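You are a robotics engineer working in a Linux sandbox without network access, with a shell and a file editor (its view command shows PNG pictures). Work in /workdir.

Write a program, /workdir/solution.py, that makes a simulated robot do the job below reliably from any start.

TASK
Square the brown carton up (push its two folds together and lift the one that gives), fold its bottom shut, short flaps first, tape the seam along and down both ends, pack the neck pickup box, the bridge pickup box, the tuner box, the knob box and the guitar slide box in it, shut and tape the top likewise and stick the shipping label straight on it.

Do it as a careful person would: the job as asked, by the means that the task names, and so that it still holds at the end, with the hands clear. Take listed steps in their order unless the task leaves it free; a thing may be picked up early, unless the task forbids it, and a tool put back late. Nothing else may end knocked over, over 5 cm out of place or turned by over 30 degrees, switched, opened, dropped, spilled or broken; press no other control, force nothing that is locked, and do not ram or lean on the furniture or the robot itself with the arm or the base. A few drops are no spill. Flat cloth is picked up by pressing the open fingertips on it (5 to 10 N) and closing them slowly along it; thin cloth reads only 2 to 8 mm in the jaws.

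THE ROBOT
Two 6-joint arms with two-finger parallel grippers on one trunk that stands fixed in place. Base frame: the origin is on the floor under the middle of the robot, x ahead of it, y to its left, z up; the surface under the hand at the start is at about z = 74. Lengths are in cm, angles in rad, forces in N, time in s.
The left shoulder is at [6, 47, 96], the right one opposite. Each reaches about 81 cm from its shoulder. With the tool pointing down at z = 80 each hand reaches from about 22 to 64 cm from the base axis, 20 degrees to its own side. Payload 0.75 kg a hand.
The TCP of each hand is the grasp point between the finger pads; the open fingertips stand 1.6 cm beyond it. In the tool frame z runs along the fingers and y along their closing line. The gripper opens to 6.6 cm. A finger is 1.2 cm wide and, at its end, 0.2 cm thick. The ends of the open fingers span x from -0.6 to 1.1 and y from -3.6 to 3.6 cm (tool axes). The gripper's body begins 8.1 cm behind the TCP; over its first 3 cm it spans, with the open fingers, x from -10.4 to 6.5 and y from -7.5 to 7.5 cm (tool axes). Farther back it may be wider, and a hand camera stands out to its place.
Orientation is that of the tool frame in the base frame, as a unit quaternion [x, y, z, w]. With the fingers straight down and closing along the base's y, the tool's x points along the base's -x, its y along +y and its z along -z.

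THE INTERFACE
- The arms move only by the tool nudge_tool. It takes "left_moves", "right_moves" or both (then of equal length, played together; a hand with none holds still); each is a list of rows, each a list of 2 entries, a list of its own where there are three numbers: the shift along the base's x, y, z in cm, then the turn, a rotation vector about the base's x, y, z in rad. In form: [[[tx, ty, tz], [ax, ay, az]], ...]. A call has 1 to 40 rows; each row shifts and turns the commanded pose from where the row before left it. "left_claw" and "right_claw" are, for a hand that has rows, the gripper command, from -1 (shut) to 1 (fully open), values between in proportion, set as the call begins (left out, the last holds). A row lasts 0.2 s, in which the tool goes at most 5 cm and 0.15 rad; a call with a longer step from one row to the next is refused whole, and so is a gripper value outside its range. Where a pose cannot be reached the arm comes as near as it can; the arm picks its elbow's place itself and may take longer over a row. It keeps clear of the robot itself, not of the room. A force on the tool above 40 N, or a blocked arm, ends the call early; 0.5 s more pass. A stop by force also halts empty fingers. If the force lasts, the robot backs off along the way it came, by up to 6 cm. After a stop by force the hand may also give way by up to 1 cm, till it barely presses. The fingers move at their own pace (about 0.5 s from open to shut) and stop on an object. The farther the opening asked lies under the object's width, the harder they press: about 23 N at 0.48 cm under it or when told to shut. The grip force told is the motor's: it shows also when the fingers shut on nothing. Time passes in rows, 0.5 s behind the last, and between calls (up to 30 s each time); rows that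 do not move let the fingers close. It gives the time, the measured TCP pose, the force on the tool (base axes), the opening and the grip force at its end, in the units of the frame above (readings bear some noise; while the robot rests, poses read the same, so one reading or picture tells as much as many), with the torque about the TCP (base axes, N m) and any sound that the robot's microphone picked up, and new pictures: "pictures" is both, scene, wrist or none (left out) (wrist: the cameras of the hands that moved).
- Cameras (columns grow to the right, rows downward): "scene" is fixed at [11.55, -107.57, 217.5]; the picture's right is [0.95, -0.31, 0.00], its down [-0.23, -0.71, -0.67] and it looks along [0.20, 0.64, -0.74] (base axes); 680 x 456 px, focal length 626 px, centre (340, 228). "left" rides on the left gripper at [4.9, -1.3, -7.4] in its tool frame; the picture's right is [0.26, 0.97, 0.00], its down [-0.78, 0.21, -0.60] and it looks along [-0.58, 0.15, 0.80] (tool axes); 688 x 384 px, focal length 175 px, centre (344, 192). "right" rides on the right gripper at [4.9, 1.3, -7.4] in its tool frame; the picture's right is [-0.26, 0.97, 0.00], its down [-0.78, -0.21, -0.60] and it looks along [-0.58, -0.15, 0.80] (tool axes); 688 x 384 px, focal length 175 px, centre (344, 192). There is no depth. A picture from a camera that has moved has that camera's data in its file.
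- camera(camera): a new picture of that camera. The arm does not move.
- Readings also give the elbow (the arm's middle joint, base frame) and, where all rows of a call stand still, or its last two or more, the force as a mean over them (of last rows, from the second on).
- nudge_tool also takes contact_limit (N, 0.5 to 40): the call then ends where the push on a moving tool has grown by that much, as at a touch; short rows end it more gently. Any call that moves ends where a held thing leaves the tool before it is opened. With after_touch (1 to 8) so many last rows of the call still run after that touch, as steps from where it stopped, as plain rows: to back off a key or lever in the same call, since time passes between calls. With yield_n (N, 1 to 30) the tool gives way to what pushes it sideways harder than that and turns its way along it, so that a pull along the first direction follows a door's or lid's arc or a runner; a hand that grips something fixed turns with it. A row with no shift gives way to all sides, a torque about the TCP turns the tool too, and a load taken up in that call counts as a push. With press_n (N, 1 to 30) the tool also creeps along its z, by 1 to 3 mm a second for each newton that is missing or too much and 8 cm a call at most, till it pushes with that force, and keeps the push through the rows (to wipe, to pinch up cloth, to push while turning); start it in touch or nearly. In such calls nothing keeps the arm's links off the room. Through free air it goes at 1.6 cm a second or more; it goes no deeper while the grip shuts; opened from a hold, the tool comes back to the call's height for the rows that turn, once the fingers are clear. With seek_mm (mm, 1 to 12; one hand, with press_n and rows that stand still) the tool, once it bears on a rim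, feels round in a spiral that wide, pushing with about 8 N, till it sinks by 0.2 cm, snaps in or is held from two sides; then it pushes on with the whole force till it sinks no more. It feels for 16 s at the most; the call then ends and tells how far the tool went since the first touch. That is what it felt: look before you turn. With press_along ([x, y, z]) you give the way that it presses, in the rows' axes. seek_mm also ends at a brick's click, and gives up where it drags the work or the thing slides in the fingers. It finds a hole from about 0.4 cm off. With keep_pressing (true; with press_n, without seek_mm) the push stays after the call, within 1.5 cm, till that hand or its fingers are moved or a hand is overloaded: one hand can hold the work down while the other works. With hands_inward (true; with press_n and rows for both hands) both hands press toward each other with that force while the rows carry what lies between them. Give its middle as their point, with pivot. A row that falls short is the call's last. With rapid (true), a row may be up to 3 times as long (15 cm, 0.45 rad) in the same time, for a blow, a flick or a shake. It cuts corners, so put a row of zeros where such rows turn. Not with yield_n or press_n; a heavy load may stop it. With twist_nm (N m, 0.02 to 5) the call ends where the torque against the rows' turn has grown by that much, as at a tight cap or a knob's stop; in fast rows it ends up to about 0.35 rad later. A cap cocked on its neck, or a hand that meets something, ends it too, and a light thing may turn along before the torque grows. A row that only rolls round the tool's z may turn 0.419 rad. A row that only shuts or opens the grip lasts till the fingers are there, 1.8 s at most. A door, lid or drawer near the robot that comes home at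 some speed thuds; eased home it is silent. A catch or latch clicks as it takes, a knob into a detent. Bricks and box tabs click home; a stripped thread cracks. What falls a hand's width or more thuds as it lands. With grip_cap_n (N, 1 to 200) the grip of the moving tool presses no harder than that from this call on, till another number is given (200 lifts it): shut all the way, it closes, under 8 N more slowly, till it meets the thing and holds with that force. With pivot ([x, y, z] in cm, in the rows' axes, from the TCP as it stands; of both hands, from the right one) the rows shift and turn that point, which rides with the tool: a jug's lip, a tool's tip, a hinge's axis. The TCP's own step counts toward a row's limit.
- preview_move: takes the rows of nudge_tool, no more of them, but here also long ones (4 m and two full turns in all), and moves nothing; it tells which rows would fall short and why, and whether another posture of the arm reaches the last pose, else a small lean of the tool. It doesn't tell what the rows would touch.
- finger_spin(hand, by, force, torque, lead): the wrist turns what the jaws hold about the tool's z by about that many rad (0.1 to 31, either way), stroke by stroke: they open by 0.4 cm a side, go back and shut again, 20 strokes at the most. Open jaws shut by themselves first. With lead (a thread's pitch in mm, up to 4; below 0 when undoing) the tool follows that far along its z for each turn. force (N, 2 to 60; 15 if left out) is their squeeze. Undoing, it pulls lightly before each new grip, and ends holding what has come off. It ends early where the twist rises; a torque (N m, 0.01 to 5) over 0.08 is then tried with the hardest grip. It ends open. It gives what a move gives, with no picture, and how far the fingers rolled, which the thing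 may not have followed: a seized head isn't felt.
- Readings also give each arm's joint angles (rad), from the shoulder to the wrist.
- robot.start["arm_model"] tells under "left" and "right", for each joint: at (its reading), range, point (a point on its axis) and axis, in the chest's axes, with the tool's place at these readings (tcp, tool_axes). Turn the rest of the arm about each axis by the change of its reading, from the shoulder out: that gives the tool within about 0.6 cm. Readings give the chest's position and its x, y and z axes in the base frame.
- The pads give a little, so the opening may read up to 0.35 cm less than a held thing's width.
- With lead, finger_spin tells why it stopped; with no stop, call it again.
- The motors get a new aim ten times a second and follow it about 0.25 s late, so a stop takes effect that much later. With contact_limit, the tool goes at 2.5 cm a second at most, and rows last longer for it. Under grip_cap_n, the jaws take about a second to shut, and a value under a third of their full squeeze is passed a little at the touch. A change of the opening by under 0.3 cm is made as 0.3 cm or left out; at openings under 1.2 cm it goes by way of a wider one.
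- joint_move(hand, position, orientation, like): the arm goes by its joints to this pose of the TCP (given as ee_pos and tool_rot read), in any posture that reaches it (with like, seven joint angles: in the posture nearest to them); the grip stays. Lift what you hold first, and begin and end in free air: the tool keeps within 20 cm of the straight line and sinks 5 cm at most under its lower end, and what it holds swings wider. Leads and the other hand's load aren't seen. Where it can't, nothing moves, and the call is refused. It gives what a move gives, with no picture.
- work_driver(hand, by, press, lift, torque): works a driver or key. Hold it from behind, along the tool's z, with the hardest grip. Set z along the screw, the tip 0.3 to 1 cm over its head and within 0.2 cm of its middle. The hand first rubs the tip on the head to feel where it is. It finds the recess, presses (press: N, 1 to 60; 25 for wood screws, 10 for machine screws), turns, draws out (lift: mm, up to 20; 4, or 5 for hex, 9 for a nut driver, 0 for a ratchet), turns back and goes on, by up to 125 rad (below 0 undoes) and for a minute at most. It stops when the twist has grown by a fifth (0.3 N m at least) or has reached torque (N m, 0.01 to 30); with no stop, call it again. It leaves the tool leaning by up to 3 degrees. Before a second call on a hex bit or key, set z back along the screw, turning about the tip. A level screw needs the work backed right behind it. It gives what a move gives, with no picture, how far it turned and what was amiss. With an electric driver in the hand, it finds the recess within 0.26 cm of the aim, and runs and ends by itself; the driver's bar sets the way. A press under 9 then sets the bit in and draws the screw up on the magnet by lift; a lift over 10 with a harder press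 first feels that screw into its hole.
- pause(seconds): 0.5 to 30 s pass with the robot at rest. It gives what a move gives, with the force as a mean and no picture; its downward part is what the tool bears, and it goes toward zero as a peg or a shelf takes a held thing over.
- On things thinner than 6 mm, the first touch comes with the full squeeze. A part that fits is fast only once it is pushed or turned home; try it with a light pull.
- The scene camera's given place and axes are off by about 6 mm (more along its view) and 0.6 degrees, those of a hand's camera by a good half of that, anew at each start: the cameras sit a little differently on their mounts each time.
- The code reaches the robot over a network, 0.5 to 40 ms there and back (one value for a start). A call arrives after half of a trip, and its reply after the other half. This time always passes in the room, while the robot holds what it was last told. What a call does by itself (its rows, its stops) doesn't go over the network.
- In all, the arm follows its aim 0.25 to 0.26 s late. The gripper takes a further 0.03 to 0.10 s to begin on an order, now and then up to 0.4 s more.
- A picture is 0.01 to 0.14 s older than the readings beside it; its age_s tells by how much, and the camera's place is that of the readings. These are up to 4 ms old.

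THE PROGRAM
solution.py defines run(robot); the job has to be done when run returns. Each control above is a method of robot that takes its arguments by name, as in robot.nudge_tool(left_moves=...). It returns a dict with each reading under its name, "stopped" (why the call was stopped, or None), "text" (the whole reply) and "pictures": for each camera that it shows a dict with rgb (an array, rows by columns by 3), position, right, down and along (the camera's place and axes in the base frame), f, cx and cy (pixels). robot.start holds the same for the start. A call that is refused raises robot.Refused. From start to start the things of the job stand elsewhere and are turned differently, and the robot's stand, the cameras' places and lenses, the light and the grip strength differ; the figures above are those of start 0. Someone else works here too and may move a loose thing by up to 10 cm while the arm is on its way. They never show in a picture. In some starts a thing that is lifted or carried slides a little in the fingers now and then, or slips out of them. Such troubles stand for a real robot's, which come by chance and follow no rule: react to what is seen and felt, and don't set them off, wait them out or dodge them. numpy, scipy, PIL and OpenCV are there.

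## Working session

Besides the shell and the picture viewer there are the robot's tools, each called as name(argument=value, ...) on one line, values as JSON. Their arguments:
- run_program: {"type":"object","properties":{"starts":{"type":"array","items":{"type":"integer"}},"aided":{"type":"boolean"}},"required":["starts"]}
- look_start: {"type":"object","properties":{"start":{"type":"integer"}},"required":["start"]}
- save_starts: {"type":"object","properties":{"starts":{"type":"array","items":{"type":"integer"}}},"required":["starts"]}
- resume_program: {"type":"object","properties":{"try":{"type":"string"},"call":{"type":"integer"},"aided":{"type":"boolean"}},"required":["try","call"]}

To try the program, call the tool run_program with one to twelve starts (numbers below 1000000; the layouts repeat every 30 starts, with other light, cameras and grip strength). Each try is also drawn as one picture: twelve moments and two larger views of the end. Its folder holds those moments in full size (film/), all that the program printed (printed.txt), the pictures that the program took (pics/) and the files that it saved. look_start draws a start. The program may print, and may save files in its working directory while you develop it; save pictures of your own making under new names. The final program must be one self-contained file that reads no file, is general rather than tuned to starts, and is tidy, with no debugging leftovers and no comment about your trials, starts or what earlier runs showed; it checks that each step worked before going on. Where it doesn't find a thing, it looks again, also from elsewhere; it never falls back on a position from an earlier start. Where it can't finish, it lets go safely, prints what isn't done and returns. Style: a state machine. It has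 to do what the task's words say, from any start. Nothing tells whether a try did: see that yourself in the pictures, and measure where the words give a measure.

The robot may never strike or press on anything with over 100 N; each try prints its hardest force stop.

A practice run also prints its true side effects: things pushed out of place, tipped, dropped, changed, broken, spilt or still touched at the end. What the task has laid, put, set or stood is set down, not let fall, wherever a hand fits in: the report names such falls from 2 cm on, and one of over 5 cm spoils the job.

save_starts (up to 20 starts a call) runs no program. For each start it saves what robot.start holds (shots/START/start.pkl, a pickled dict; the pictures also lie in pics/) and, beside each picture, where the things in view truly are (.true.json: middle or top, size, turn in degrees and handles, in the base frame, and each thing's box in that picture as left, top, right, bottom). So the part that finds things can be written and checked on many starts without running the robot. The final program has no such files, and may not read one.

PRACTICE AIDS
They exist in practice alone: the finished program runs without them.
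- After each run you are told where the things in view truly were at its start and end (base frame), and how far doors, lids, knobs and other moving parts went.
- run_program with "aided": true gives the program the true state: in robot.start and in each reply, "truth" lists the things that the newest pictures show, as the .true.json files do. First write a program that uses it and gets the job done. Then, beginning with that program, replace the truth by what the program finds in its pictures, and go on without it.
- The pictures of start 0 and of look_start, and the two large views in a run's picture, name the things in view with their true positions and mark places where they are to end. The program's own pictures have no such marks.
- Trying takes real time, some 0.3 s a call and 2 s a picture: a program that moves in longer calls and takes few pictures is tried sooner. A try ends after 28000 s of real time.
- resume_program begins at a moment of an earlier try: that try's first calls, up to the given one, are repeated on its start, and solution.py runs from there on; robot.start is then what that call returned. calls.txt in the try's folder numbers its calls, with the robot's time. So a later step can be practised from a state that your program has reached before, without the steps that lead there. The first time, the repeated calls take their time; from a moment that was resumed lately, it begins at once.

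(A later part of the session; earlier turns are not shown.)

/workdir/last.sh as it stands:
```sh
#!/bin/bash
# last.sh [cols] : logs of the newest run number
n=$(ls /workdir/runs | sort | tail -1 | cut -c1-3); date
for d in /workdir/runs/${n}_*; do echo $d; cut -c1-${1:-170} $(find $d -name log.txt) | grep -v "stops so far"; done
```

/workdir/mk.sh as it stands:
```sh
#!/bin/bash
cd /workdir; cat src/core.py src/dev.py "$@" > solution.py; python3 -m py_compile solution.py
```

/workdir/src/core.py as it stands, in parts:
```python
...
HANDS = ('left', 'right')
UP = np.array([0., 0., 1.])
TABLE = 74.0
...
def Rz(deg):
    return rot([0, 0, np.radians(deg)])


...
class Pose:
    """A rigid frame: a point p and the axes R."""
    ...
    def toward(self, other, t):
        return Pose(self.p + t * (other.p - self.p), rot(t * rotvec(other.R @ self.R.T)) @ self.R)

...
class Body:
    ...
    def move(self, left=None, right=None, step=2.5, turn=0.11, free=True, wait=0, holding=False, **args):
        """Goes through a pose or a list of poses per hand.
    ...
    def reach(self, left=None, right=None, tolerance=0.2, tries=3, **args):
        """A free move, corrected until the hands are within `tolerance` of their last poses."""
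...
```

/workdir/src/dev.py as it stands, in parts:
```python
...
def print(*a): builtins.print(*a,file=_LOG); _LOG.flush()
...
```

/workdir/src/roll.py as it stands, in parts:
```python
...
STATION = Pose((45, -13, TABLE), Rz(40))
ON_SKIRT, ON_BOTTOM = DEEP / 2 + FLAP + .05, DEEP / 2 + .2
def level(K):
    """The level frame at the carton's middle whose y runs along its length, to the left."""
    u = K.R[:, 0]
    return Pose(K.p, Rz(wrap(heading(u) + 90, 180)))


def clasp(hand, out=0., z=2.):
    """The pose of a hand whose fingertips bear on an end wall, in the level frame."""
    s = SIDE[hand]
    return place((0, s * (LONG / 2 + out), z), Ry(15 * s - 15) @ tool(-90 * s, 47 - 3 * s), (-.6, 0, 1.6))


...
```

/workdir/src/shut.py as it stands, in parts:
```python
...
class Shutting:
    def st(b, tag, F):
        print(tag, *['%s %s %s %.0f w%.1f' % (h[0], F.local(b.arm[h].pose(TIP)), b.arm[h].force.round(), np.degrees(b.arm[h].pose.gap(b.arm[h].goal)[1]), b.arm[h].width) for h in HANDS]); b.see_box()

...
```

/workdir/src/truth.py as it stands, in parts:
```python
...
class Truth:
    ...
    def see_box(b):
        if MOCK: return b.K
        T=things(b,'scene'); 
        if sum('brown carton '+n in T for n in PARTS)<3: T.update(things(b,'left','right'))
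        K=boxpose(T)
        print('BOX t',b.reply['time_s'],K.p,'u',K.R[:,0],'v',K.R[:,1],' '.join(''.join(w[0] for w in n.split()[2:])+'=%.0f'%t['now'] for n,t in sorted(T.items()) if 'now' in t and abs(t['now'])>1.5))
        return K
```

resume_program(try="076_start7", call=70, aided=true)

```text
start 7: the program ran to its end; ended at 299 s after 156 calls; force stops 0; side effects: ship gun is still touched; picture: runs/081_start7/film.png
truly, at the start (base frame, cm): neck pickup box middle [34.3, 33.8, 75.8], turned -113.0 degrees; brown carton inside top [44.3, 14.0, 82.3], turned -90.0 degrees; bridge pickup box middle [49.5, 39.4, 75.8], turned 130.0 degrees; tuner box middle [37.9, 51.3, 75.7], turned 65.0 degrees; knob box middle [52.6, 52.6, 75.3], turned -135.0 degrees; guitar slide box middle [56.0, -43.1, 75.5], turned 74.0 degrees; shipping label middle [59.3, 38.0, 81.5], turned -90.0 degrees; brown carton back bottom flap middle [39.7, -2.0, 75.1], turned to 0.0 degrees (shut 90.0, open 0.0); brown carton right bottom flap middle [40.1, -5.0, 74.5], turned to -0.0 degrees (shut 90.0, open 0.0); brown carton front bottom flap middle [39.7, 14.0, 74.2], turned to 0.0 degrees (shut 90.0, open 0.0); brown carton left bottom flap middle [40.1, 17.0, 74.8], turned to 0.0 degrees (shut 90.0, open 0.0); brown carton back wall middle [48.8, -2.0, 75.1], turned to 178.0 degrees (shut 90.0, open 0.0); brown carton right wall middle [48.8, -5.0, 74.5], turned to 2.0 degrees (shut 90.0, open 0.0); brown carton left wall middle [48.8, 17.0, 74.8], turned to 2.0 degrees (shut 90.0, open 0.0); brown carton back top flap middle [57.9, -2.0, 75.1], turned to 0.0 degrees (shut 90.0, open 0.0); brown carton right top flap middle [57.5, -5.0, 74.5],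 turned to -0.0 degrees (shut 90.0, open 0.0)
truly, at the end (base frame, cm): brown carton middle [33.5, -24.0, 87.1], turned -47.0 degrees; neck pickup box middle [34.3, 33.8, 75.8], turned -113.0 degrees; brown carton inside top [39.5, -18.5, 91.6], turned -47.0 degrees; bridge pickup box middle [49.5, 39.4, 75.8], turned 130.0 degrees; tuner box middle [37.9, 51.3, 75.7], turned 65.0 degrees; knob box middle [52.6, 52.6, 75.3], turned -135.0 degrees; guitar slide box middle [56.0, -43.1, 75.5], turned 74.0 degrees; shipping label middle [59.3, 38.0, 81.5], turned -90.0 degrees; red tape gun middle [61.9, -41.8, 103.2], turned 133.0 degrees; brown carton left bottom flap middle [34.8, -13.4, 91.8], turned to 89.7 degrees (shut 90.0, open 0.0); brown carton left wall middle [32.1, -10.4, 87.1], turned to 89.0 degrees (shut 90.0, open 0.0); brown carton back bottom flap middle [42.8, -15.9, 92.2], turned to 89.8 degrees (shut 90.0, open 0.0); brown carton front bottom flap middle [36.5, -21.3, 92.3], turned to 89.1 degrees (shut 90.0, open 0.0); brown carton back wall middle [45.7, -13.1, 87.1], turned to 91.0 degrees (shut 90.0, open 0.0); brown carton left top flap middle [32.1, -10.4, 78.4], turned to 0.0 degrees (shut 90.0, open 0.0); brown carton right bottom flap middle [44.5, -23.8, 91.8], turned to 89.7 degrees (shut 90.0, open 0.0)
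truly, parts that move: brown carton back bottom flap turns from 90 (shut) to 0 (open) degrees: 0 at the start, 0 to 90.3 on the way, 89.8 at the end; brown carton right bottom flap turns from 90 (shut) to 0 (open) degrees: -0 at the start, -8.5 to 120.1 on the way, 89.7 at the end; brown carton front bottom flap turns from 90 (shut) to 0 (open) degrees: 0 at the start, 0 to 90.3 on the way, 89.1 at the end; brown carton left bottom flap turns from 90 (shut) to 0 (open) degrees: 0 at the start, -8.5 to 116.8 on the way, 89.7 at the end; brown carton back wall turns from 90 (shut) to 0 (open) degrees: 178 at the start, 87.6 to 178 on the way, 91 at the end; brown carton right wall turns from 90 (shut) to 0 (open) degrees: 2 at the start, 2 to 92.4 on the way, 89 at the end; brown carton left wall turns from 90 (shut) to 0 (open) degrees: 2 at the start, 2 to 92.4 on the way, 89 at the end; brown carton back top flap turns from 90 (shut) to 0 (open) degrees: 0 at the start, -5.1 to 3.7 on the way, -0.8 at the end
```

```bash
cd /workdir; ./last.sh 150
```

```text
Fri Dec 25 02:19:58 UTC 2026
/workdir/runs/081_start7
BOX t 115.4 [40.99 -0.09 87.12] u [ 0.01 -1.    0.  ] v [-0. -0. -1.] bw=88 lbf=-8 lw=92 rbf=-8 rw=92
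down l [0.07 6.55 3.36] [ 2. -3.  7.] 1 w0.0 r [ 0.18 -6.39  3.39] [1. 2. 6.] 1 w0.0
BOX t 124.1 [40.77 -0.09 87.12] u [ 0.01 -1.    0.  ] v [-0. -0. -1.] bw=88 lbf=117 lw=92 rbf=117 rw=92
up l [ 0.08 14.05  8.93] [10. -5. -2.] 0 w0.0 r [ 0.1  -6.45  3.22] [1. 1. 4.] 1 w0.0
BOX t 126.5 [40.74 -0.51 87.5 ] u [ 0.01 -1.   -0.03] v [-0.    0.03 -1.  ] bw=89 lbf=59 lw=91 rbf=117 rw=91
fork l [-8.07  7.05  4.52] [ 2. -2.  6.] 1 w4.0 r [ 0.07 -6.45  3.09] [-0.  1.  4.] 1 w0.0
BOX t 131.8 [40.68 -0.28 87.13] u [ 0.02 -1.    0.  ] v [-0. -0. -1.] bw=88 lbf=107 lw=92 rbf=119 rw=92
30 l [-7.87  7.03  4.94] [-8.  4.  3.] 2 w3.0 r [ 0.05 -6.46  3.05] [-0.  1.  6.] 1 w0.0
BOX t 134.2 [41.52 -0.22 87.13] u [ 0. -1.  0.] v [-0. -0. -1.] bw=88 fbf=9 lbf=110 lw=92 rbf=120 rw=92
STOP stopped in row 4 (left hand): the held thing left the tool; the commanded pose is now the 
47 l [-6.51  7.14  5.79] [-10.   7.   7.] 2 w1.4 r [ 0.04 -6.42  3.14] [ 1.  0. -1.] 1 w0.0
BOX t 137.4 [42.11 -0.23 87.26] u [-0.03 -1.    0.  ] v [-0.02 -0.   -1.  ] bw=88 fbf=40 lbf=99 lw=92 rbf=120 rw=92
anchor l [-6.47  7.09  5.59] [-8.  7. 13.] 0 w1.3 r [ 0.29 -6.69  3.1 ] [ 1.  0. -0.] 1 w0.0
BOX t 139.0 [42.19 -0.28 87.1 ] u [-0.03 -1.   -0.  ] v [-0.  0. -1.] bw=88 fbf=41 lbf=99 lw=92 rbf=120 rw=92
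out l [-6.44  6.92  5.6 ] [-4.  4. 14.] 1 w1.2 r [  0.46 -11.31  16.07] [ 2.  1. -5.] 0 w0.0
BOX t 141.7 [42.12 -0.49 87.12] u [-0.04 -1.    0.  ] v [-0. -0. -1.] bw=88 fbf=42 lbf=90 lw=92 rbf=88 rw=92
BOX t 141.7 [42.12 -0.49 87.12] u [-0.04 -1.    0.  ] v [-0. -0. -1.] bw=88 fbf=42 lbf=90 lw=92 rbf=88 rw=92
far l [-7.83  6.96  5.69] [-3.  3. 14.] 1 w1.4 r [10.71  0.11 12.18] [-12.  -8.  -2.] 0 w0.0
BOX t 144.1 [42.24 -0.49 87.12] u [-0.03 -1.    0.  ] v [-0. -0. -1.] bw=88 fbf=41 lbf=90 lw=92 rbf=88
30 l [-8.05  6.95  5.72] [-6.  7. 16.] 1 w1.4 r [ 7.12 -1.19 12.5 ] [18. 11.  4.] 3 w0.0
BOX t 147.1 [42.03 -0.52 87.12] u [-0.04 -1.   -0.  ] v [ 0.  0. -1.] bbf=19 bw=88 fbf=41 lbf=90 lw=92 rbf=88 rw=92
90 l [-8.01  6.77  5.65] [-1.  0. 13.] 1 w1.3 r [ 1.61 -1.3   6.37] [2. 1. 9.] 2 w0.0
BOX t 150.8 [41.83 -0.64 87.12] u [-0.06 -1.   -0.  ] v [ 0.  0. -1.] bbf=87 bw=88 fbf=42 lbf=90 lw=92 rbf=89 rw=92
off l [-7.97  6.77  5.67] [-0. -1. 15.] 1 w1.3 r [ 5.18 -0.35 11.37] [-8. -6. -2.] 0 w0.0
BOX t 152.8 [41.85 -0.67 87.13] u [-0.06 -1.   -0.  ] v [ 0.  0. -1.] bbf=43 bw=88 fbf=42 ftf=2 lbf=90 lw=92 rbf=88 rw=92
BOX t 152.8 [41.85 -0.67 87.13] u [-0.06 -1.   -0.  ] v [ 0.  0. -1.] bbf=43 bw=88 fbf=42 ftf=2 lbf=90 lw=92 rbf=88 rw=92
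90 l [-7.83  6.78  5.66] [-1. -1. 12.] 1 w1.3 r [ 2.2  -0.97  6.32] [5. 3. 8.] 1 w0.0
BOX t 155.8 [41.87 -0.64 87.12] u [-0.06 -1.   -0.  ] v [ 0.  0. -1.] bbf=88 bw=88 fbf=42 lbf=90 lw=92 rbf=90 rw=92
pressed l [-7.83  6.77  5.64] [-2.  1. 14.] 1 w1.2 r [ 2.52 -0.96  6.13] [ 5.  1. 13.] 0 w0.0
BOX t 157.6 [41.83 -0.64 87.12] u [-0.06 -1.   -0.  ] v [ 0.  0. -1.] bbf=89 bw=88 fbf=45 lbf=90 lw=92 rbf=90 rw=92
left out l [-7.25 15.27  5.15] [10. -5. -4.] 0 w3.0 r [ 2.34 -0.81  5.99] [ 4.  2. 16.] 1 w0.0
BOX t 160.3 [41.76 -0.64 87.12] u [-0.06 -1.   -0.  ] v [ 0.  0. -1.] bbf=90 bw=88 fbf=47 lbf=90 lw=92 rbf=90 rw=92
BOX t 160.3 [41.76 -0.64 87.12] u [-0.06 -1.   -0.  ] v [ 0.  0. -1.] bbf=90 bw=88 fbf=47 lbf=90 lw=92 rbf=90 rw=92
near l [-10.22   5.47  11.62] [-5.  6. -1.] 0 w0.0 r [ 2.42 -0.83  6.  ] [ 3.  1. 15.] 1 w0.0
BOX t 163.7 [41.73 -0.63 87.12] u [-0.06 -1.   -0.  ] v [ 0.  0. -1.] bbf=90 btf=3 bw=88 fbf=47 lbf=90 lw=92 rbf=90 rw=92
45 l [-3.56  5.4  10.25] [-9.  6. -0.] 0 w0.0 r [ 2.42 -0.83  6.  ] [ 4.  2. 15.] 1 w0.0
BOX t 166.6 [41.72 -0.63 87.12] u [-0.06 -1.   -0.  ] v [ 0.  0. -1.] bbf=90 btf=3 bw=88 fbf=47 lbf=90 lw=92 rbf=90 rw=92
88 l [-1.76  4.75  5.75] [ 0. -1.  9.] 1 w0.0 r [ 2.13 -0.37  5.94] [ 1.  1. 15.] 2 w0.0
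BOX t 169.4 [42.49 -0.71 87.1 ] u [-0.06 -1.   -0.  ] v [-0.  0. -1.] bbf=90 bw=88 fbf=90 lbf=90 lw=92 rbf=90 rw=92
held l [-0.88  5.02  5.71] [ 3. -1. 16.] 0 w0.0 r [ 2.22 -0.43  5.92] [ 2.  0. 17.] 2 w0.0
BOX t 171.1 [42.63 -0.72 87.1 ] u [-0.06 -1.   -0.  ] v [ 0.  0. -1.] bbf=90 bw=88 fbf=90 lbf=90 lw=92 rbf=90 rw=92
free l [-4.97 15.75 11.81] [ 8. -6. -0.] 0 w0.0 r [  4.09 -13.92  10.97] [ 9.  5. -2.] 0 w0.0
BOX t 173.4 [42.06 -1.17 87.12] u [-0.09 -1.    0.  ] v [-0. -0. -1.] bbf=52 bw=90 fbf=48 lbf=87 lw=90 rbf=87 rw=90
BOX t 173.4 [42.06 -1.17 87.12] u [-0.09 -1.    0.  ] v [-0. -0. -1.] bbf=52 bw=90 fbf=48 lbf=87 lw=90 rbf=87 rw=90
clasp l [ 1.16 12.02  1.26] [-8. 13.  2.] 2 w6.6 r [  1.94 -11.69   1.04] [ -6. -13.   3.] 2 w6.6
BOX t 180.0 [42.42 -0.86 87.13] u [-0.06 -1.   -0.  ] v [-0.  0. -1.] bbf=52 bw=90 lbf=87 lw=90 rbf=87 rw=90
over l [-0.49 10.65  2.84] [-8. 16.  2.] 3 w6.6 r [  0.31 -12.63   3.4 ] [-6. -7.  0.] 2 w6.6
BOX t 185.0 [ 40.15 -18.35  87.31] u [ 0.65 -0.76 -0.01] v [-0.01  0.01 -1.  ] bbf=51 bw=90 lbf=87 lw=90 rbf=87 rw=90
down l [-0.59 10.6   1.16] [-4.  4.  5.] 3 w6.6 r [  0.13 -12.74   1.48] [ 4. -6.  3.] 2 w6.6
BOX t 186.4 [ 40.21 -18.4   87.36] u [ 0.65 -0.76 -0.02] v [-0.01  0.01 -1.  ] bbf=51 bw=90 lbf=87 lw=90 rbf=87 rw=90
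loose l [ 0.25 14.81  1.32] [  5. -10.  -2.] 0 w6.6 r [  0.54 -14.95   1.56] [-14.  -0.   2.] 0 w6.6
BOX t 188.1 [ 40.06 -17.74  87.13] u [ 0.67 -0.74  0.  ] v [-0. -0. -1.] bbf=51 bw=90 lbf=87 lw=90 rbf=87 rw=90
BOX t 189.6 [ 40.06 -17.75  87.12] u [ 0.67 -0.74  0.  ] v [ 0. -0. -1.] bbf=51 bw=90 fbf=48 lbf=87 lw=90 rbf=87 rw=90
span l [0.14 4.77 7.42] [ 2. -3.  4.] 2 w6.5 r [  6.62 -15.66  10.76] [ 1.  1. -3.] 1 w6.6
BOX t 194.9 [ 40.05 -17.7   87.15] u [ 0.67 -0.74  0.  ] v [ 0. -0. -1.] bbf=72 bw=90 fbf=74 lbf=89 lw=90 rbf=89 rw=90
held l [0.04 4.7  5.98] [  5. -11.  13.] 0 w6.5 r [  6.63 -15.66  10.81] [ 1.  1. -2.] 1 w6.6
BOX t 196.7 [ 40.05 -17.73  87.12] u [ 0.67 -0.74 -0.  ] v [-0.  0. -1.] bbf=90 bw=90 fbf=88 lbf=90 lw=90 rbf=90 rw=90
gun r tip [ 48.62 -62.48  75.13] F [2. 0. 0.] w 2.21
BOX t 209.0 [ 39.93 -17.88  87.12] u [ 0.67 -0.74 -0.  ] v [-0.  0. -1.] bbf=90 bw=90 fbf=88 lbf=90 lw=90 rbf=90
up t 214.3 roller [ -0.67 -19.47  10.41] L=-45 F [-17.   5.  -9.] w 2.17 true [  0.62 -20.36  10.46] L=-44
BOX t 214.3 [ 39.93 -17.88  87.12] u [ 0.67 -0.74 -0.  ] v [-0.  0. -1.] bbf=90 bw=90 fbf=88 lbf=90 lw=90 rbf=90
before t 217.5 roller [ -1.01 -14.5    0.12] L=-52 F [ 1. -1. -1.] w 2.17 true [  0.61 -15.14   0.45] L=-51
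BOX t 217.5 [ 39.95 -17.93  87.12] u [ 0.67 -0.74 -0.  ] v [-0.  0. -1.] bbf=90 bw=90 fbf=88 lbf=90 lw=90 rbf=90 rw=90
close t 219.9 roller [ -1.47 -12.87   0.02] L=-52 F [13. -4. -8.] w 2.17 true [  0.19 -13.59   0.19] L=-50
BOX t 219.9 [ 39.95 -17.93  87.12] u [ 0.67 -0.74 -0.  ] v [-0.  0. -1.] bbf=90 bw=90 fbf=88 lbf=90 lw=90 rbf=90 rw=90
  TXT ['heard: rip']
wall t 222.9 roller [ -1.65 -11.93  -0.22] L=-50 F [17. -7. -8.] w 2.17 true [ -0.03 -12.61  -0.01] L=-48
BOX t 222.9 [ 39.95 -17.93  87.12] u [ 0.67 -0.74 -0.  ] v [-0.  0. -1.] bbf=90 bw=90 fbf=88 lbf=90 lw=90 rbf=90 rw=90
  TXT ['heard: rip']
up the wall t 225.8 roller [ -1.33 -11.4    3.37] L=-49 F [  8.  -5. -10.] w 2.22 true [  0.35 -12.65   2.78] L=-44
BOX t 225.8 [ 39.95 -17.93  87.12] u [ 0.67 -0.74 -0.  ] v [-0.  0. -1.] bbf=90 bw=90 fbf=88 lbf=90 lw=90 rbf=90 rw=90
  TXT ['heard: rip']
over t 234.0 roller [-0.73 -5.48  9.05] L=-19 F [13.  1. -2.] w 2.19 true [ 0.96 -6.55  9.  ] L=-15
BOX t 234.0 [ 39.96 -17.85  87.14] u [ 0.67 -0.74  0.  ] v [-0. -0. -1.] bbf=90 bw=91 fbf=89 ftf=2 lbf=90 lw=89 rbf=90 rw=89
  TXT ['heard: rip']
top t 237.9 roller [-1.33 -7.89  6.4 ] L=-16 F [10. -0.  3.] w 2.17 true [-0.11 -8.58  6.63] L=-14
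BOX t 237.9 [ 39.95 -17.85  87.12] u [ 0.67 -0.74 -0.  ] v [-0.  0. -1.] bbf=90 bw=91 fbf=89 lbf=90 lw=89 rbf=90 rw=89
  TXT ['heard: rip, rip, rip']
along t 242.8 roller [-0.45 -2.1   6.32] L=-14 F [9. 0. 5.] w 2.17 true [ 0.7  -2.59  6.65] L=-13
BOX t 242.8 [ 39.97 -17.86  87.13] u [ 0.67 -0.74 -0.  ] v [-0.  0. -1.] bbf=90 bw=91 fbf=89 lbf=90 lw=89 rbf=90 rw=89
BOX t 246.0 [ 39.61 -18.71  87.11] u [ 0.66 -0.75 -0.  ] v [ 0.  0. -1.] bbf=90 btf=-4 bw=91 fbf=89 ftf=7 lbf=90 lw=89 rbf=90 rw=89
BOX t 249.0 [ 39.61 -18.76  87.11] u [ 0.66 -0.75 -0.  ] v [ 0.  0. -1.] bbf=90 btf=-4 bw=91 fbf=89 ftf=7 lbf=90 lw=89 rbf=90 rw=89
 l tip [7.55 5.09 5.58] F [ 4.  1. 17.] w 0.0
  TXT ['heard: rip, rip, rip']
along t 253.7 roller [-0.91  3.82  6.28] L=-12 F [4. 1. 1.] w 2.17 true [-0.04  3.2   6.65] L=-11
BOX t 253.7 [ 39.57 -18.81  87.11] u [ 0.66 -0.76  0.  ] v [ 0.  0. -1.] bbf=90 btf=-5 bw=91 fbf=89 ftf=7 lbf=90 lw=89 rbf=90 rw=89
  TXT ['heard: rip, rip, rip']
along t 259.1 roller [-0.02  8.16  6.25] L=-4 F [-1. -4.  6.] w 2.19 true [0.16 7.18 6.53] L=-2
BOX t 259.1 [ 39.5  -18.81  87.12] u [ 0.66 -0.75  0.  ] v [ 0. -0. -1.] bbf=90 btf=-5 bw=91 fbf=89 lbf=90 lw=89 rbf=90 rw=89
edge t 266.8 roller [-0.69 13.57  6.73] L=35 F [-0. -9. -7.] w 2.17 true [-0.11 12.5   7.83] L=39
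BOX t 266.8 [ 39.5  -18.81  87.11] u [ 0.66 -0.75 -0.  ] v [ 0.  0. -1.] bbf=90 btf=-5 bw=91 fbf=89 ftf=8 lbf=90 lw=89 rbf=90 rw=89
round t 272.6 roller [-0.3  15.04  2.68] L=56 F [ 1.  0. -1.] w 2.17 true [ 0.01 14.56  3.95] L=59
BOX t 272.6 [ 39.5  -18.81  87.12] u [ 0.66 -0.75  0.  ] v [ 0. -0. -1.] bbf=90 btf=-5 bw=91 fbf=89 lbf=90 lw=89 rbf=90 rw=89
  TXT ['heard: rip']
wall t 276.9 roller [-0.3  12.68  1.43] L=55 F [-4. 16. -6.] w 2.19 true [ 0.18 12.1   2.74] L=57
BOX t 276.9 [ 39.51 -18.82  87.12] u [ 0.66 -0.75  0.  ] v [ 0. -0. -1.] bbf=90 btf=-5 bw=91 fbf=89 lbf=90 lw=89 rbf=90 rw=89
  TXT ['heard: rip']
down t 280.6 roller [ 0.09 12.4  -2.05] L=54 F [-4.  3.  0.] w 2.21 true [ 0.5  12.21 -1.  ] L=55
BOX t 280.6 [ 39.51 -18.84  87.12] u [ 0.66 -0.75 -0.  ] v [ 0.  0. -1.] bbf=90 btf=-5 bw=91 fbf=89 lbf=90 lw=89 rbf=90 rw=89
tip 50 t 281.6 roller [-0.01 12.42 -2.76] L=52 F [-2. -2. -6.] w 2.21 true [ 0.48 12.18 -1.79] L=52
BOX t 281.6 [ 39.51 -18.82  87.12] u [ 0.66 -0.75  0.  ] v [ 0. -0. -1.] bbf=90 btf=-5 bw=91 fbf=89 lbf=90 lw=89 rbf=90 rw=89
tip 44 t 283.1 roller [-0.35 12.82 -3.19] L=46 F [ 0. 14. -8.] w 2.21 true [ 0.25 12.36 -2.18] L=47
BOX t 283.1 [ 39.51 -18.82  87.12] u [ 0.66 -0.75  0.  ] v [ 0. -0. -1.] bbf=90 btf=-5 bw=91 fbf=89 lbf=90 lw=89 rbf=90 rw=89
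tip 38 t 284.9 roller [-0.64 14.31 -2.64] L=38 F [ 0. 12. -6.] w 2.21 true [-0.17 13.84 -1.72] L=39
BOX t 284.9 [ 39.51 -18.82  87.12] u [ 0.66 -0.75  0.  ] v [ 0. -0. -1.] bbf=90 btf=-5 bw=91 fbf=89 lbf=90 lw=89 rbf=90 rw=89
tip 32 t 286.4 roller [-0.1 14.6 -2.6] L=32 F [ 1. 13. -5.] w 2.21 true [ 0.48 13.95 -1.67] L=33
BOX t 286.4 [ 39.51 -18.82  87.12] u [ 0.66 -0.75  0.  ] v [ 0. -0. -1.] bbf=90 btf=-5 bw=91 fbf=89 lbf=90 lw=89 rbf=90 rw=89
tip 26 t 287.8 roller [-0.44 15.01 -2.72] L=26 F [ 1. 11. -5.] w 2.21 true [ 0.14 14.16 -1.74] L=27
BOX t 287.8 [ 39.51 -18.84  87.12] u [ 0.66 -0.75 -0.  ] v [ 0.  0. -1.] bbf=90 btf=-5 bw=91 fbf=89 lbf=90 lw=89 rbf=90 rw=89
  TXT ['heard: snap']
away t 295.0 roller [ -0.16 -18.45   9.12] L=-45 F [-14.   4.  -7.] w 2.19 true [ -0.02 -19.03   9.52] L=-44
BOX t 295.0 [ 39.51 -18.86  87.12] u [ 0.66 -0.75  0.  ] v [ 0. -0. -1.] bbf=90 btf=-5 bw=91 fbf=89 lbf=90 lw=89 rbf=90 rw=89
BOX t 297.1 [ 39.63 -18.6   87.14] u [ 0.67 -0.74  0.  ] v [ 0. -0. -1.] bbf=90 bw=91 fbf=89 lbf=90 lw=89
```

```bash
cd /workdir; ls runs/081_start7/film runs/081_start7/pics | tr '\n' ' ' | cut -c1-2500; grep -n "18[05]\.0 s" runs/081_start7/calls.txt
```

```text
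runs/081_start7/film: 00_114s.png 01_147s.png 02_173s.png 03_197s.png 04_226s.png 05_249s.png 06_267s.png 07_281s.png 08_285s.png 09_288s.png 10_295s.png 11_299s.png  runs/081_start7/pics: 091_scene.json 091_scene.png 095_scene.json 095_scene.png 097_scene.json 097_scene.png 101_scene.json 101_scene.png 103_scene.json 103_scene.png 106_scene.json 106_scene.png 108_scene.json 108_scene.png 110_scene.json 110_scene.png 111_scene.json 111_scene.png 113_scene.json 113_scene.png 115_scene.json 115_scene.png 117_scene.json 117_scene.png 119_scene.json 119_scene.png 120_scene.json 120_scene.png 122_scene.json 122_scene.png 124_scene.json 124_scene.png 126_scene.json 126_scene.png 127_scene.json 127_scene.png 129_scene.json 129_scene.png 131_scene.json 131_scene.png 133_scene.json 133_scene.png 135_scene.json 135_scene.png 137_scene.json 137_scene.png 138_scene.json 138_scene.png 144_scene.json 144_scene.png 146_scene.json 146_scene.png 148_scene.json 148_scene.png 150_scene.json 150_scene.png 152_scene.json 152_scene.png 156_scene.json 156_scene.png 158_scene.json 158_scene.png 166_scene.json 166_scene.png 168_scene.json 168_scene.png 169_scene.json 169_scene.png 173_left.json 173_left.png 174_scene.json 174_scene.png 175_scene.json 175_scene.png 179_scene.json 179_scene.png 180_scene.json 180_scene.png 182_scene.json 182_scene.png 183_scene.json 183_scene.png 185_scene.json 185_scene.png 186_scene.json 186_scene.png 188_left.json 188_left.png 189_scene.json 189_scene.png 190_scene.json 190_scene.png 193_scene.json 193_scene.png 194_scene.json 194_scene.png 196_left.json 196_left.png 197_scene.json 197_scene.png 198_scene.json 198_scene.png 200_scene.json 200_scene.png 202_scene.json 202_scene.png 204_scene.json 204_scene.png 205_scene.json 205_scene.png 207_left.json 207_left.png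 208_scene.json 208_scene.png 209_scene.json 209_scene.png 211_scene.json 211_scene.png 212_scene.json 212_scene.png 214_left.json 214_left.png 215_scene.json 215_scene.png 216_scene.json 216_scene.png 219_scene.json 219_scene.png 220_scene.json 220_scene.png 222_left.json 222_left.png 223_scene.json 223_scene.png 224_scene.json 224_scene.png 226_scene.json 226_scene.png 227_scene.json 227_scene.png 229_scene.json 229_scene.png 230_scene.json 230_scene.png 232_scene.json 232_scene.png 233_scene.json 233_scene.png 235_scene.json 235_scene.png 236_scene.json 236_scene.png 238_scene.json 238_scene.png 239_scene.json 239_scene.png 241_left.json 241_left.png 242_scene.json 242_scene.png 243_s
122:122 180.0 s nudge_tool
123:123 180.0 s camera
124:124 185.0 s nudge_tool
125:125 185.0 s camera
```

View /workdir/runs/081_start7/film.png

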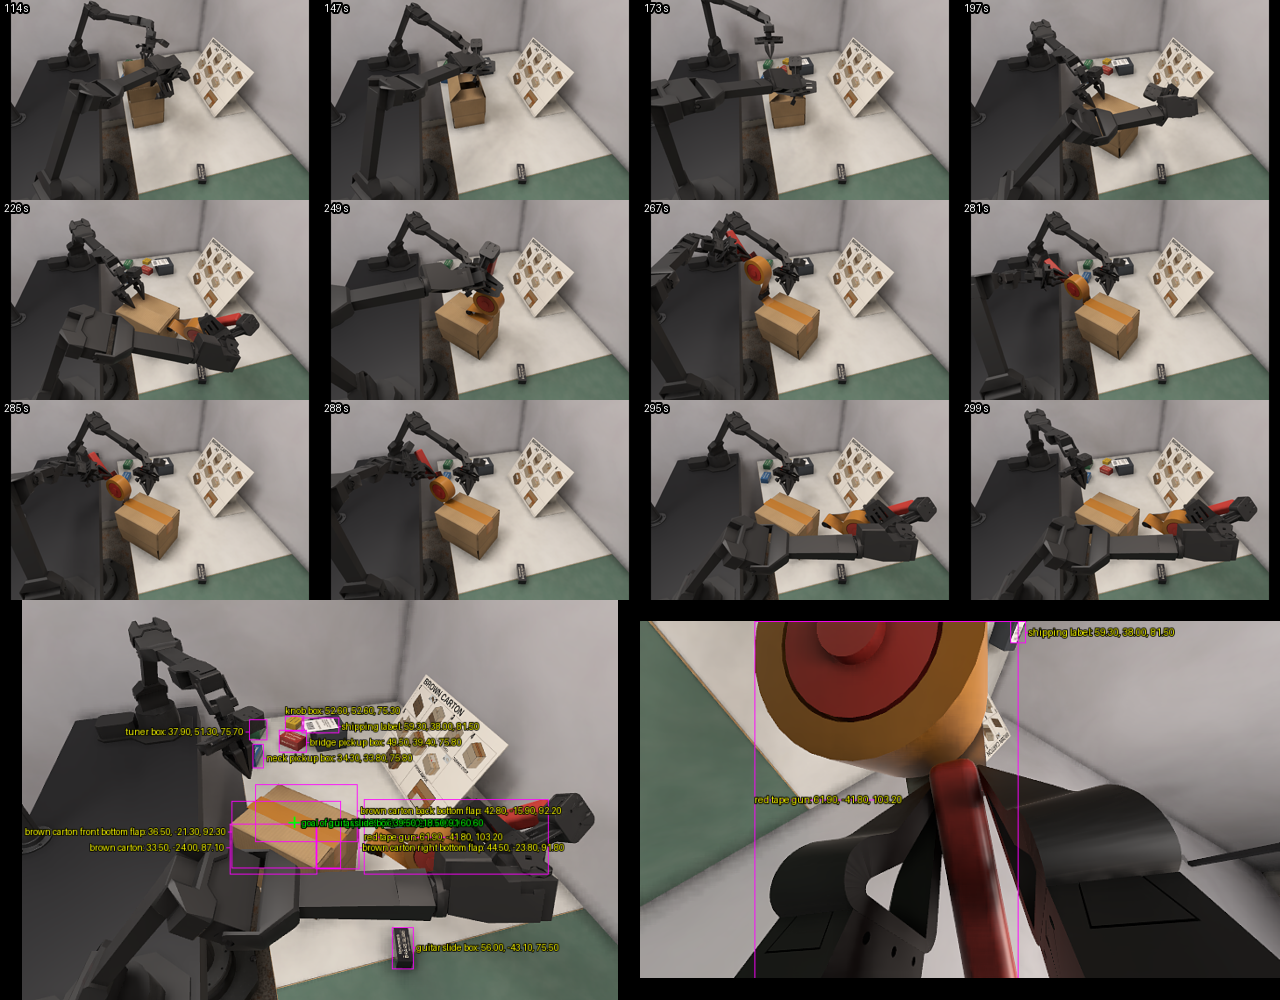

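```bash
cd /workdir; ls runs/081_start7/pics | tail -6; python3 - <<'E'
from PIL import Image
import glob
d='/workdir/runs/081_start7/'
a=Image.open(sorted(glob.glob(d+'pics/*left.png'))[-1]); b=Image.open(d+'film/09_288s.png').crop((200,130,400,350)).resize((600,660),Image.LANCZOS)
c=Image.open(d+'pics/125_scene.png').crop((200,130,440,330)).resize((600,500),Image.LANCZOS)
im=Image.new('RGB',(1290,890)); im.paste(a,(0,0)); im.paste(b,(690,0)); im.paste(c,(0,388)); im.save('pics/v.png')
E
```

```text
245_scene.json
245_scene.png
247_left.json
247_left.png
248_scene.json
248_scene.pngTraceback (most recent call last):
  File "<stdin>", line 5, in <module>
    fp = builtins.open(filename, "rb")
FileNotFoundError: [Errno 2] No such file or directory: '/workdir/runs/081_start7/pics/125_scene.png'
```

View /workdir/pics/v.png

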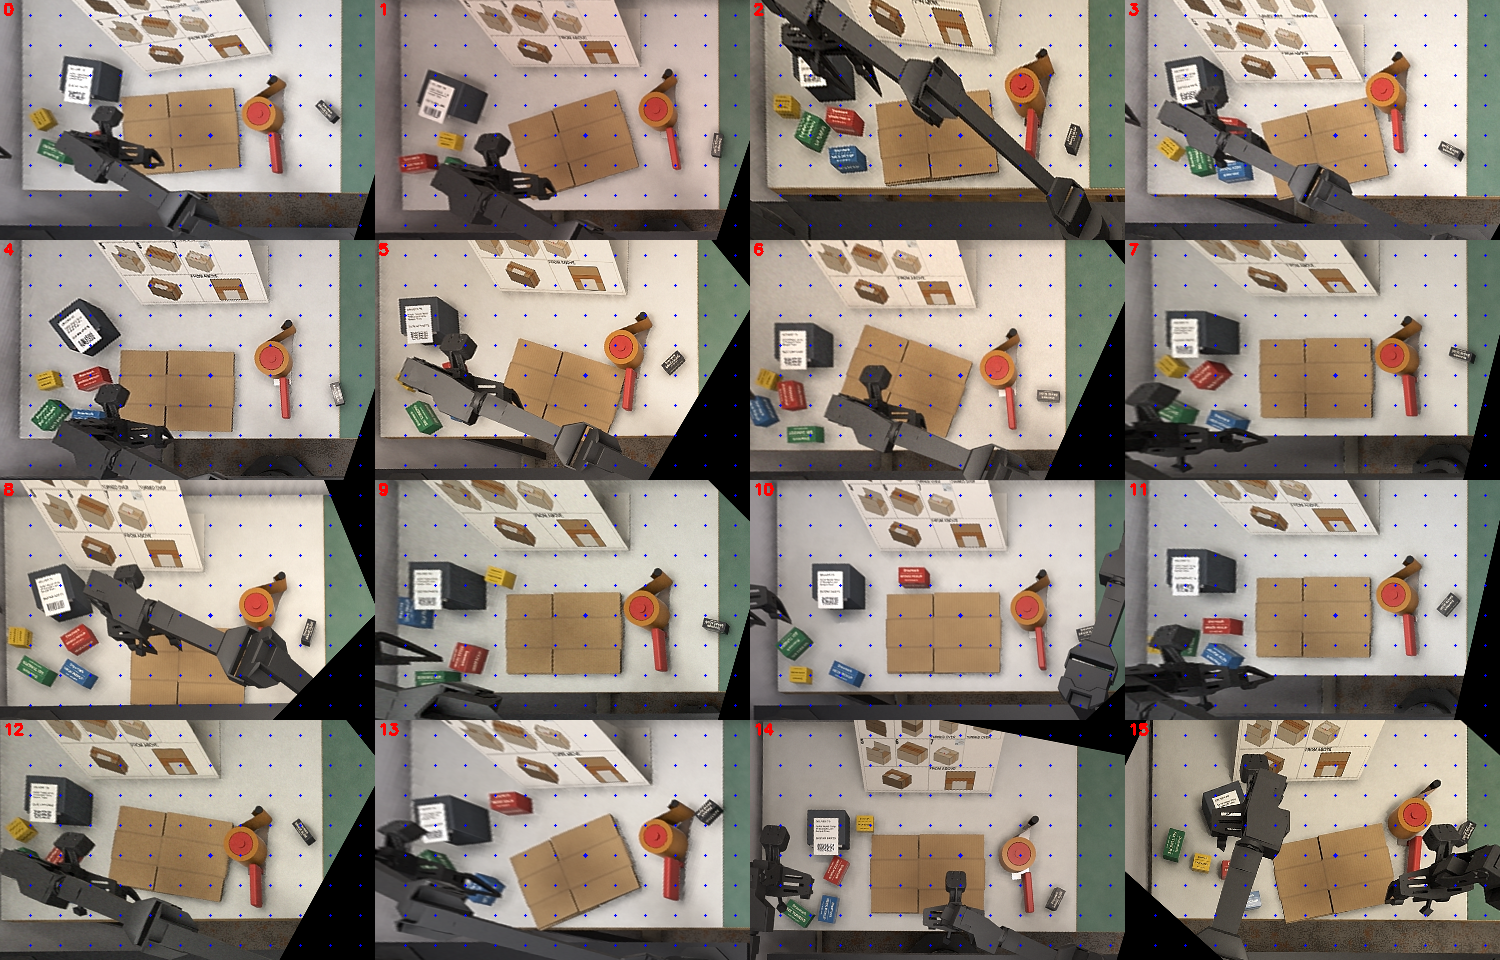

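```bash
cd /workdir; python3 - <<'E'
from PIL import Image
import glob
d='/workdir/runs/081_start7/'
a=Image.open(sorted(glob.glob(d+'pics/*left.png'))[-1]); b=Image.open(d+'film/09_288s.png').crop((200,130,400,350)).resize((600,660),Image.LANCZOS)
c=Image.open(d+'pics/144_scene.png').crop((200,130,440,330)).resize((600,500),Image.LANCZOS)
im=Image.new('RGB',(1290,890)); im.paste(a,(0,0)); im.paste(b,(690,0)); im.paste(c,(0,388)); im.save('pics/v.png')
E
```

```text
(no output)
```

View /workdir/pics/v.png

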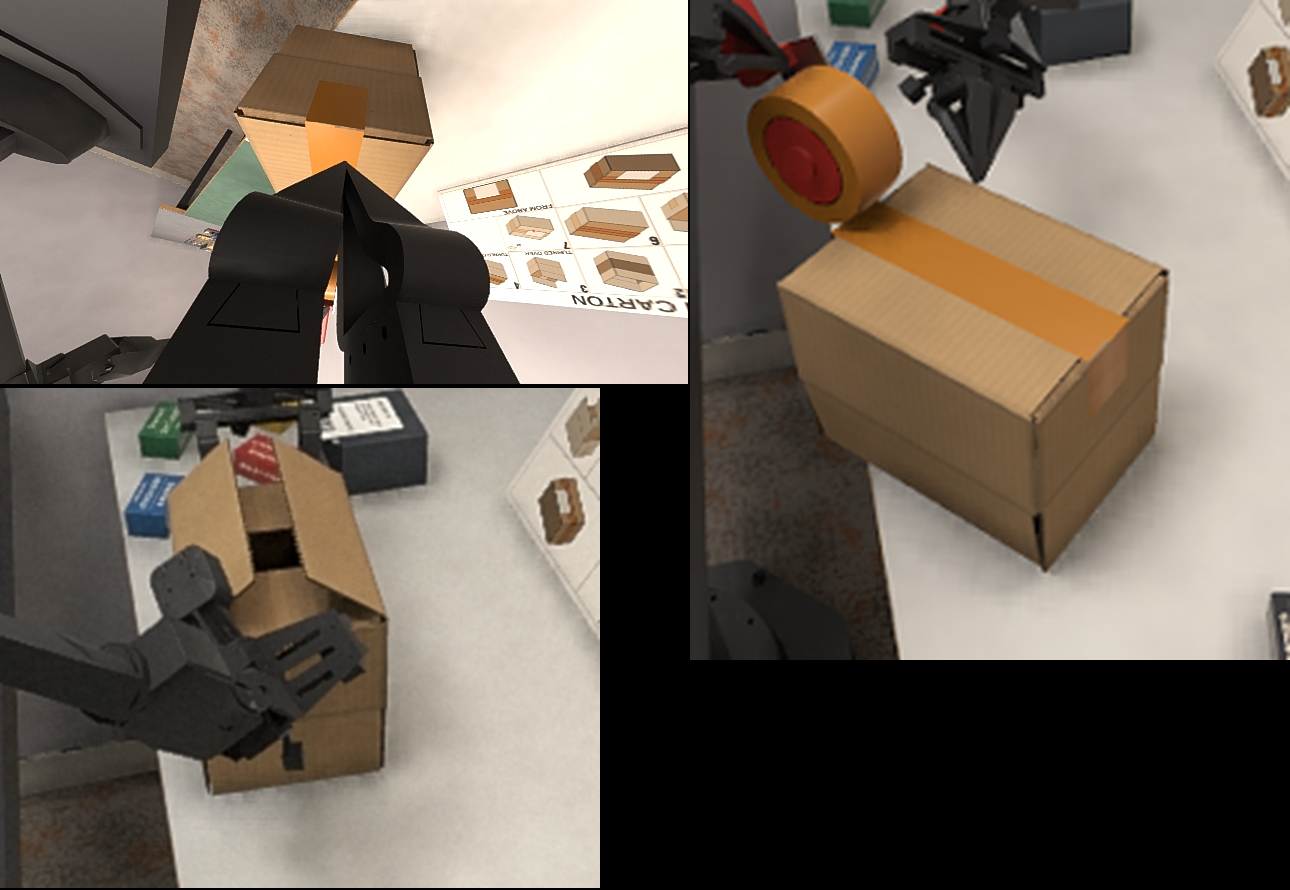

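```bash
cd /workdir; grep -n " 173\.4 s" runs/081_start7/calls.txt; cat > src/t1.py <<'E'
class Job(Truth,Squaring,Turning,Shutting,Carrying,Taping,Body): pass
def run(robot):
    self=b=Job(robot); b.K=Pose((42,0,TABLE+ON_SKIRT),Rz(-90))
    F = level(self.see_box()); to=STATION
    end = to + UP * (F.p[2] - TABLE)
    both = lambda *frames, out=-1.7: {h: [f @ clasp(h, out) for f in frames] for h in HANDS}
    self.move(**both(F + UP * 7, F, out=4), left_claw=1, right_claw=1)
    self.reach(**both(F, out=1.2))
    self.move(**both(F), step=.6, free=False); self.st('clasp', F)
    for t in np.linspace(0,1,6):
        G=F.toward(end, t) + UP * 1.8
        self.move(**both(G), step=1, turn=.06, free=False); self.st('t', G); print(G.p,G.yaw)
E
./mk.sh src/square.py src/truth.py src/roll.py src/shut.py src/tape.py src/t1.py
```

```text
115:115 173.4 s nudge_tool
116:116 173.4 s camera
```

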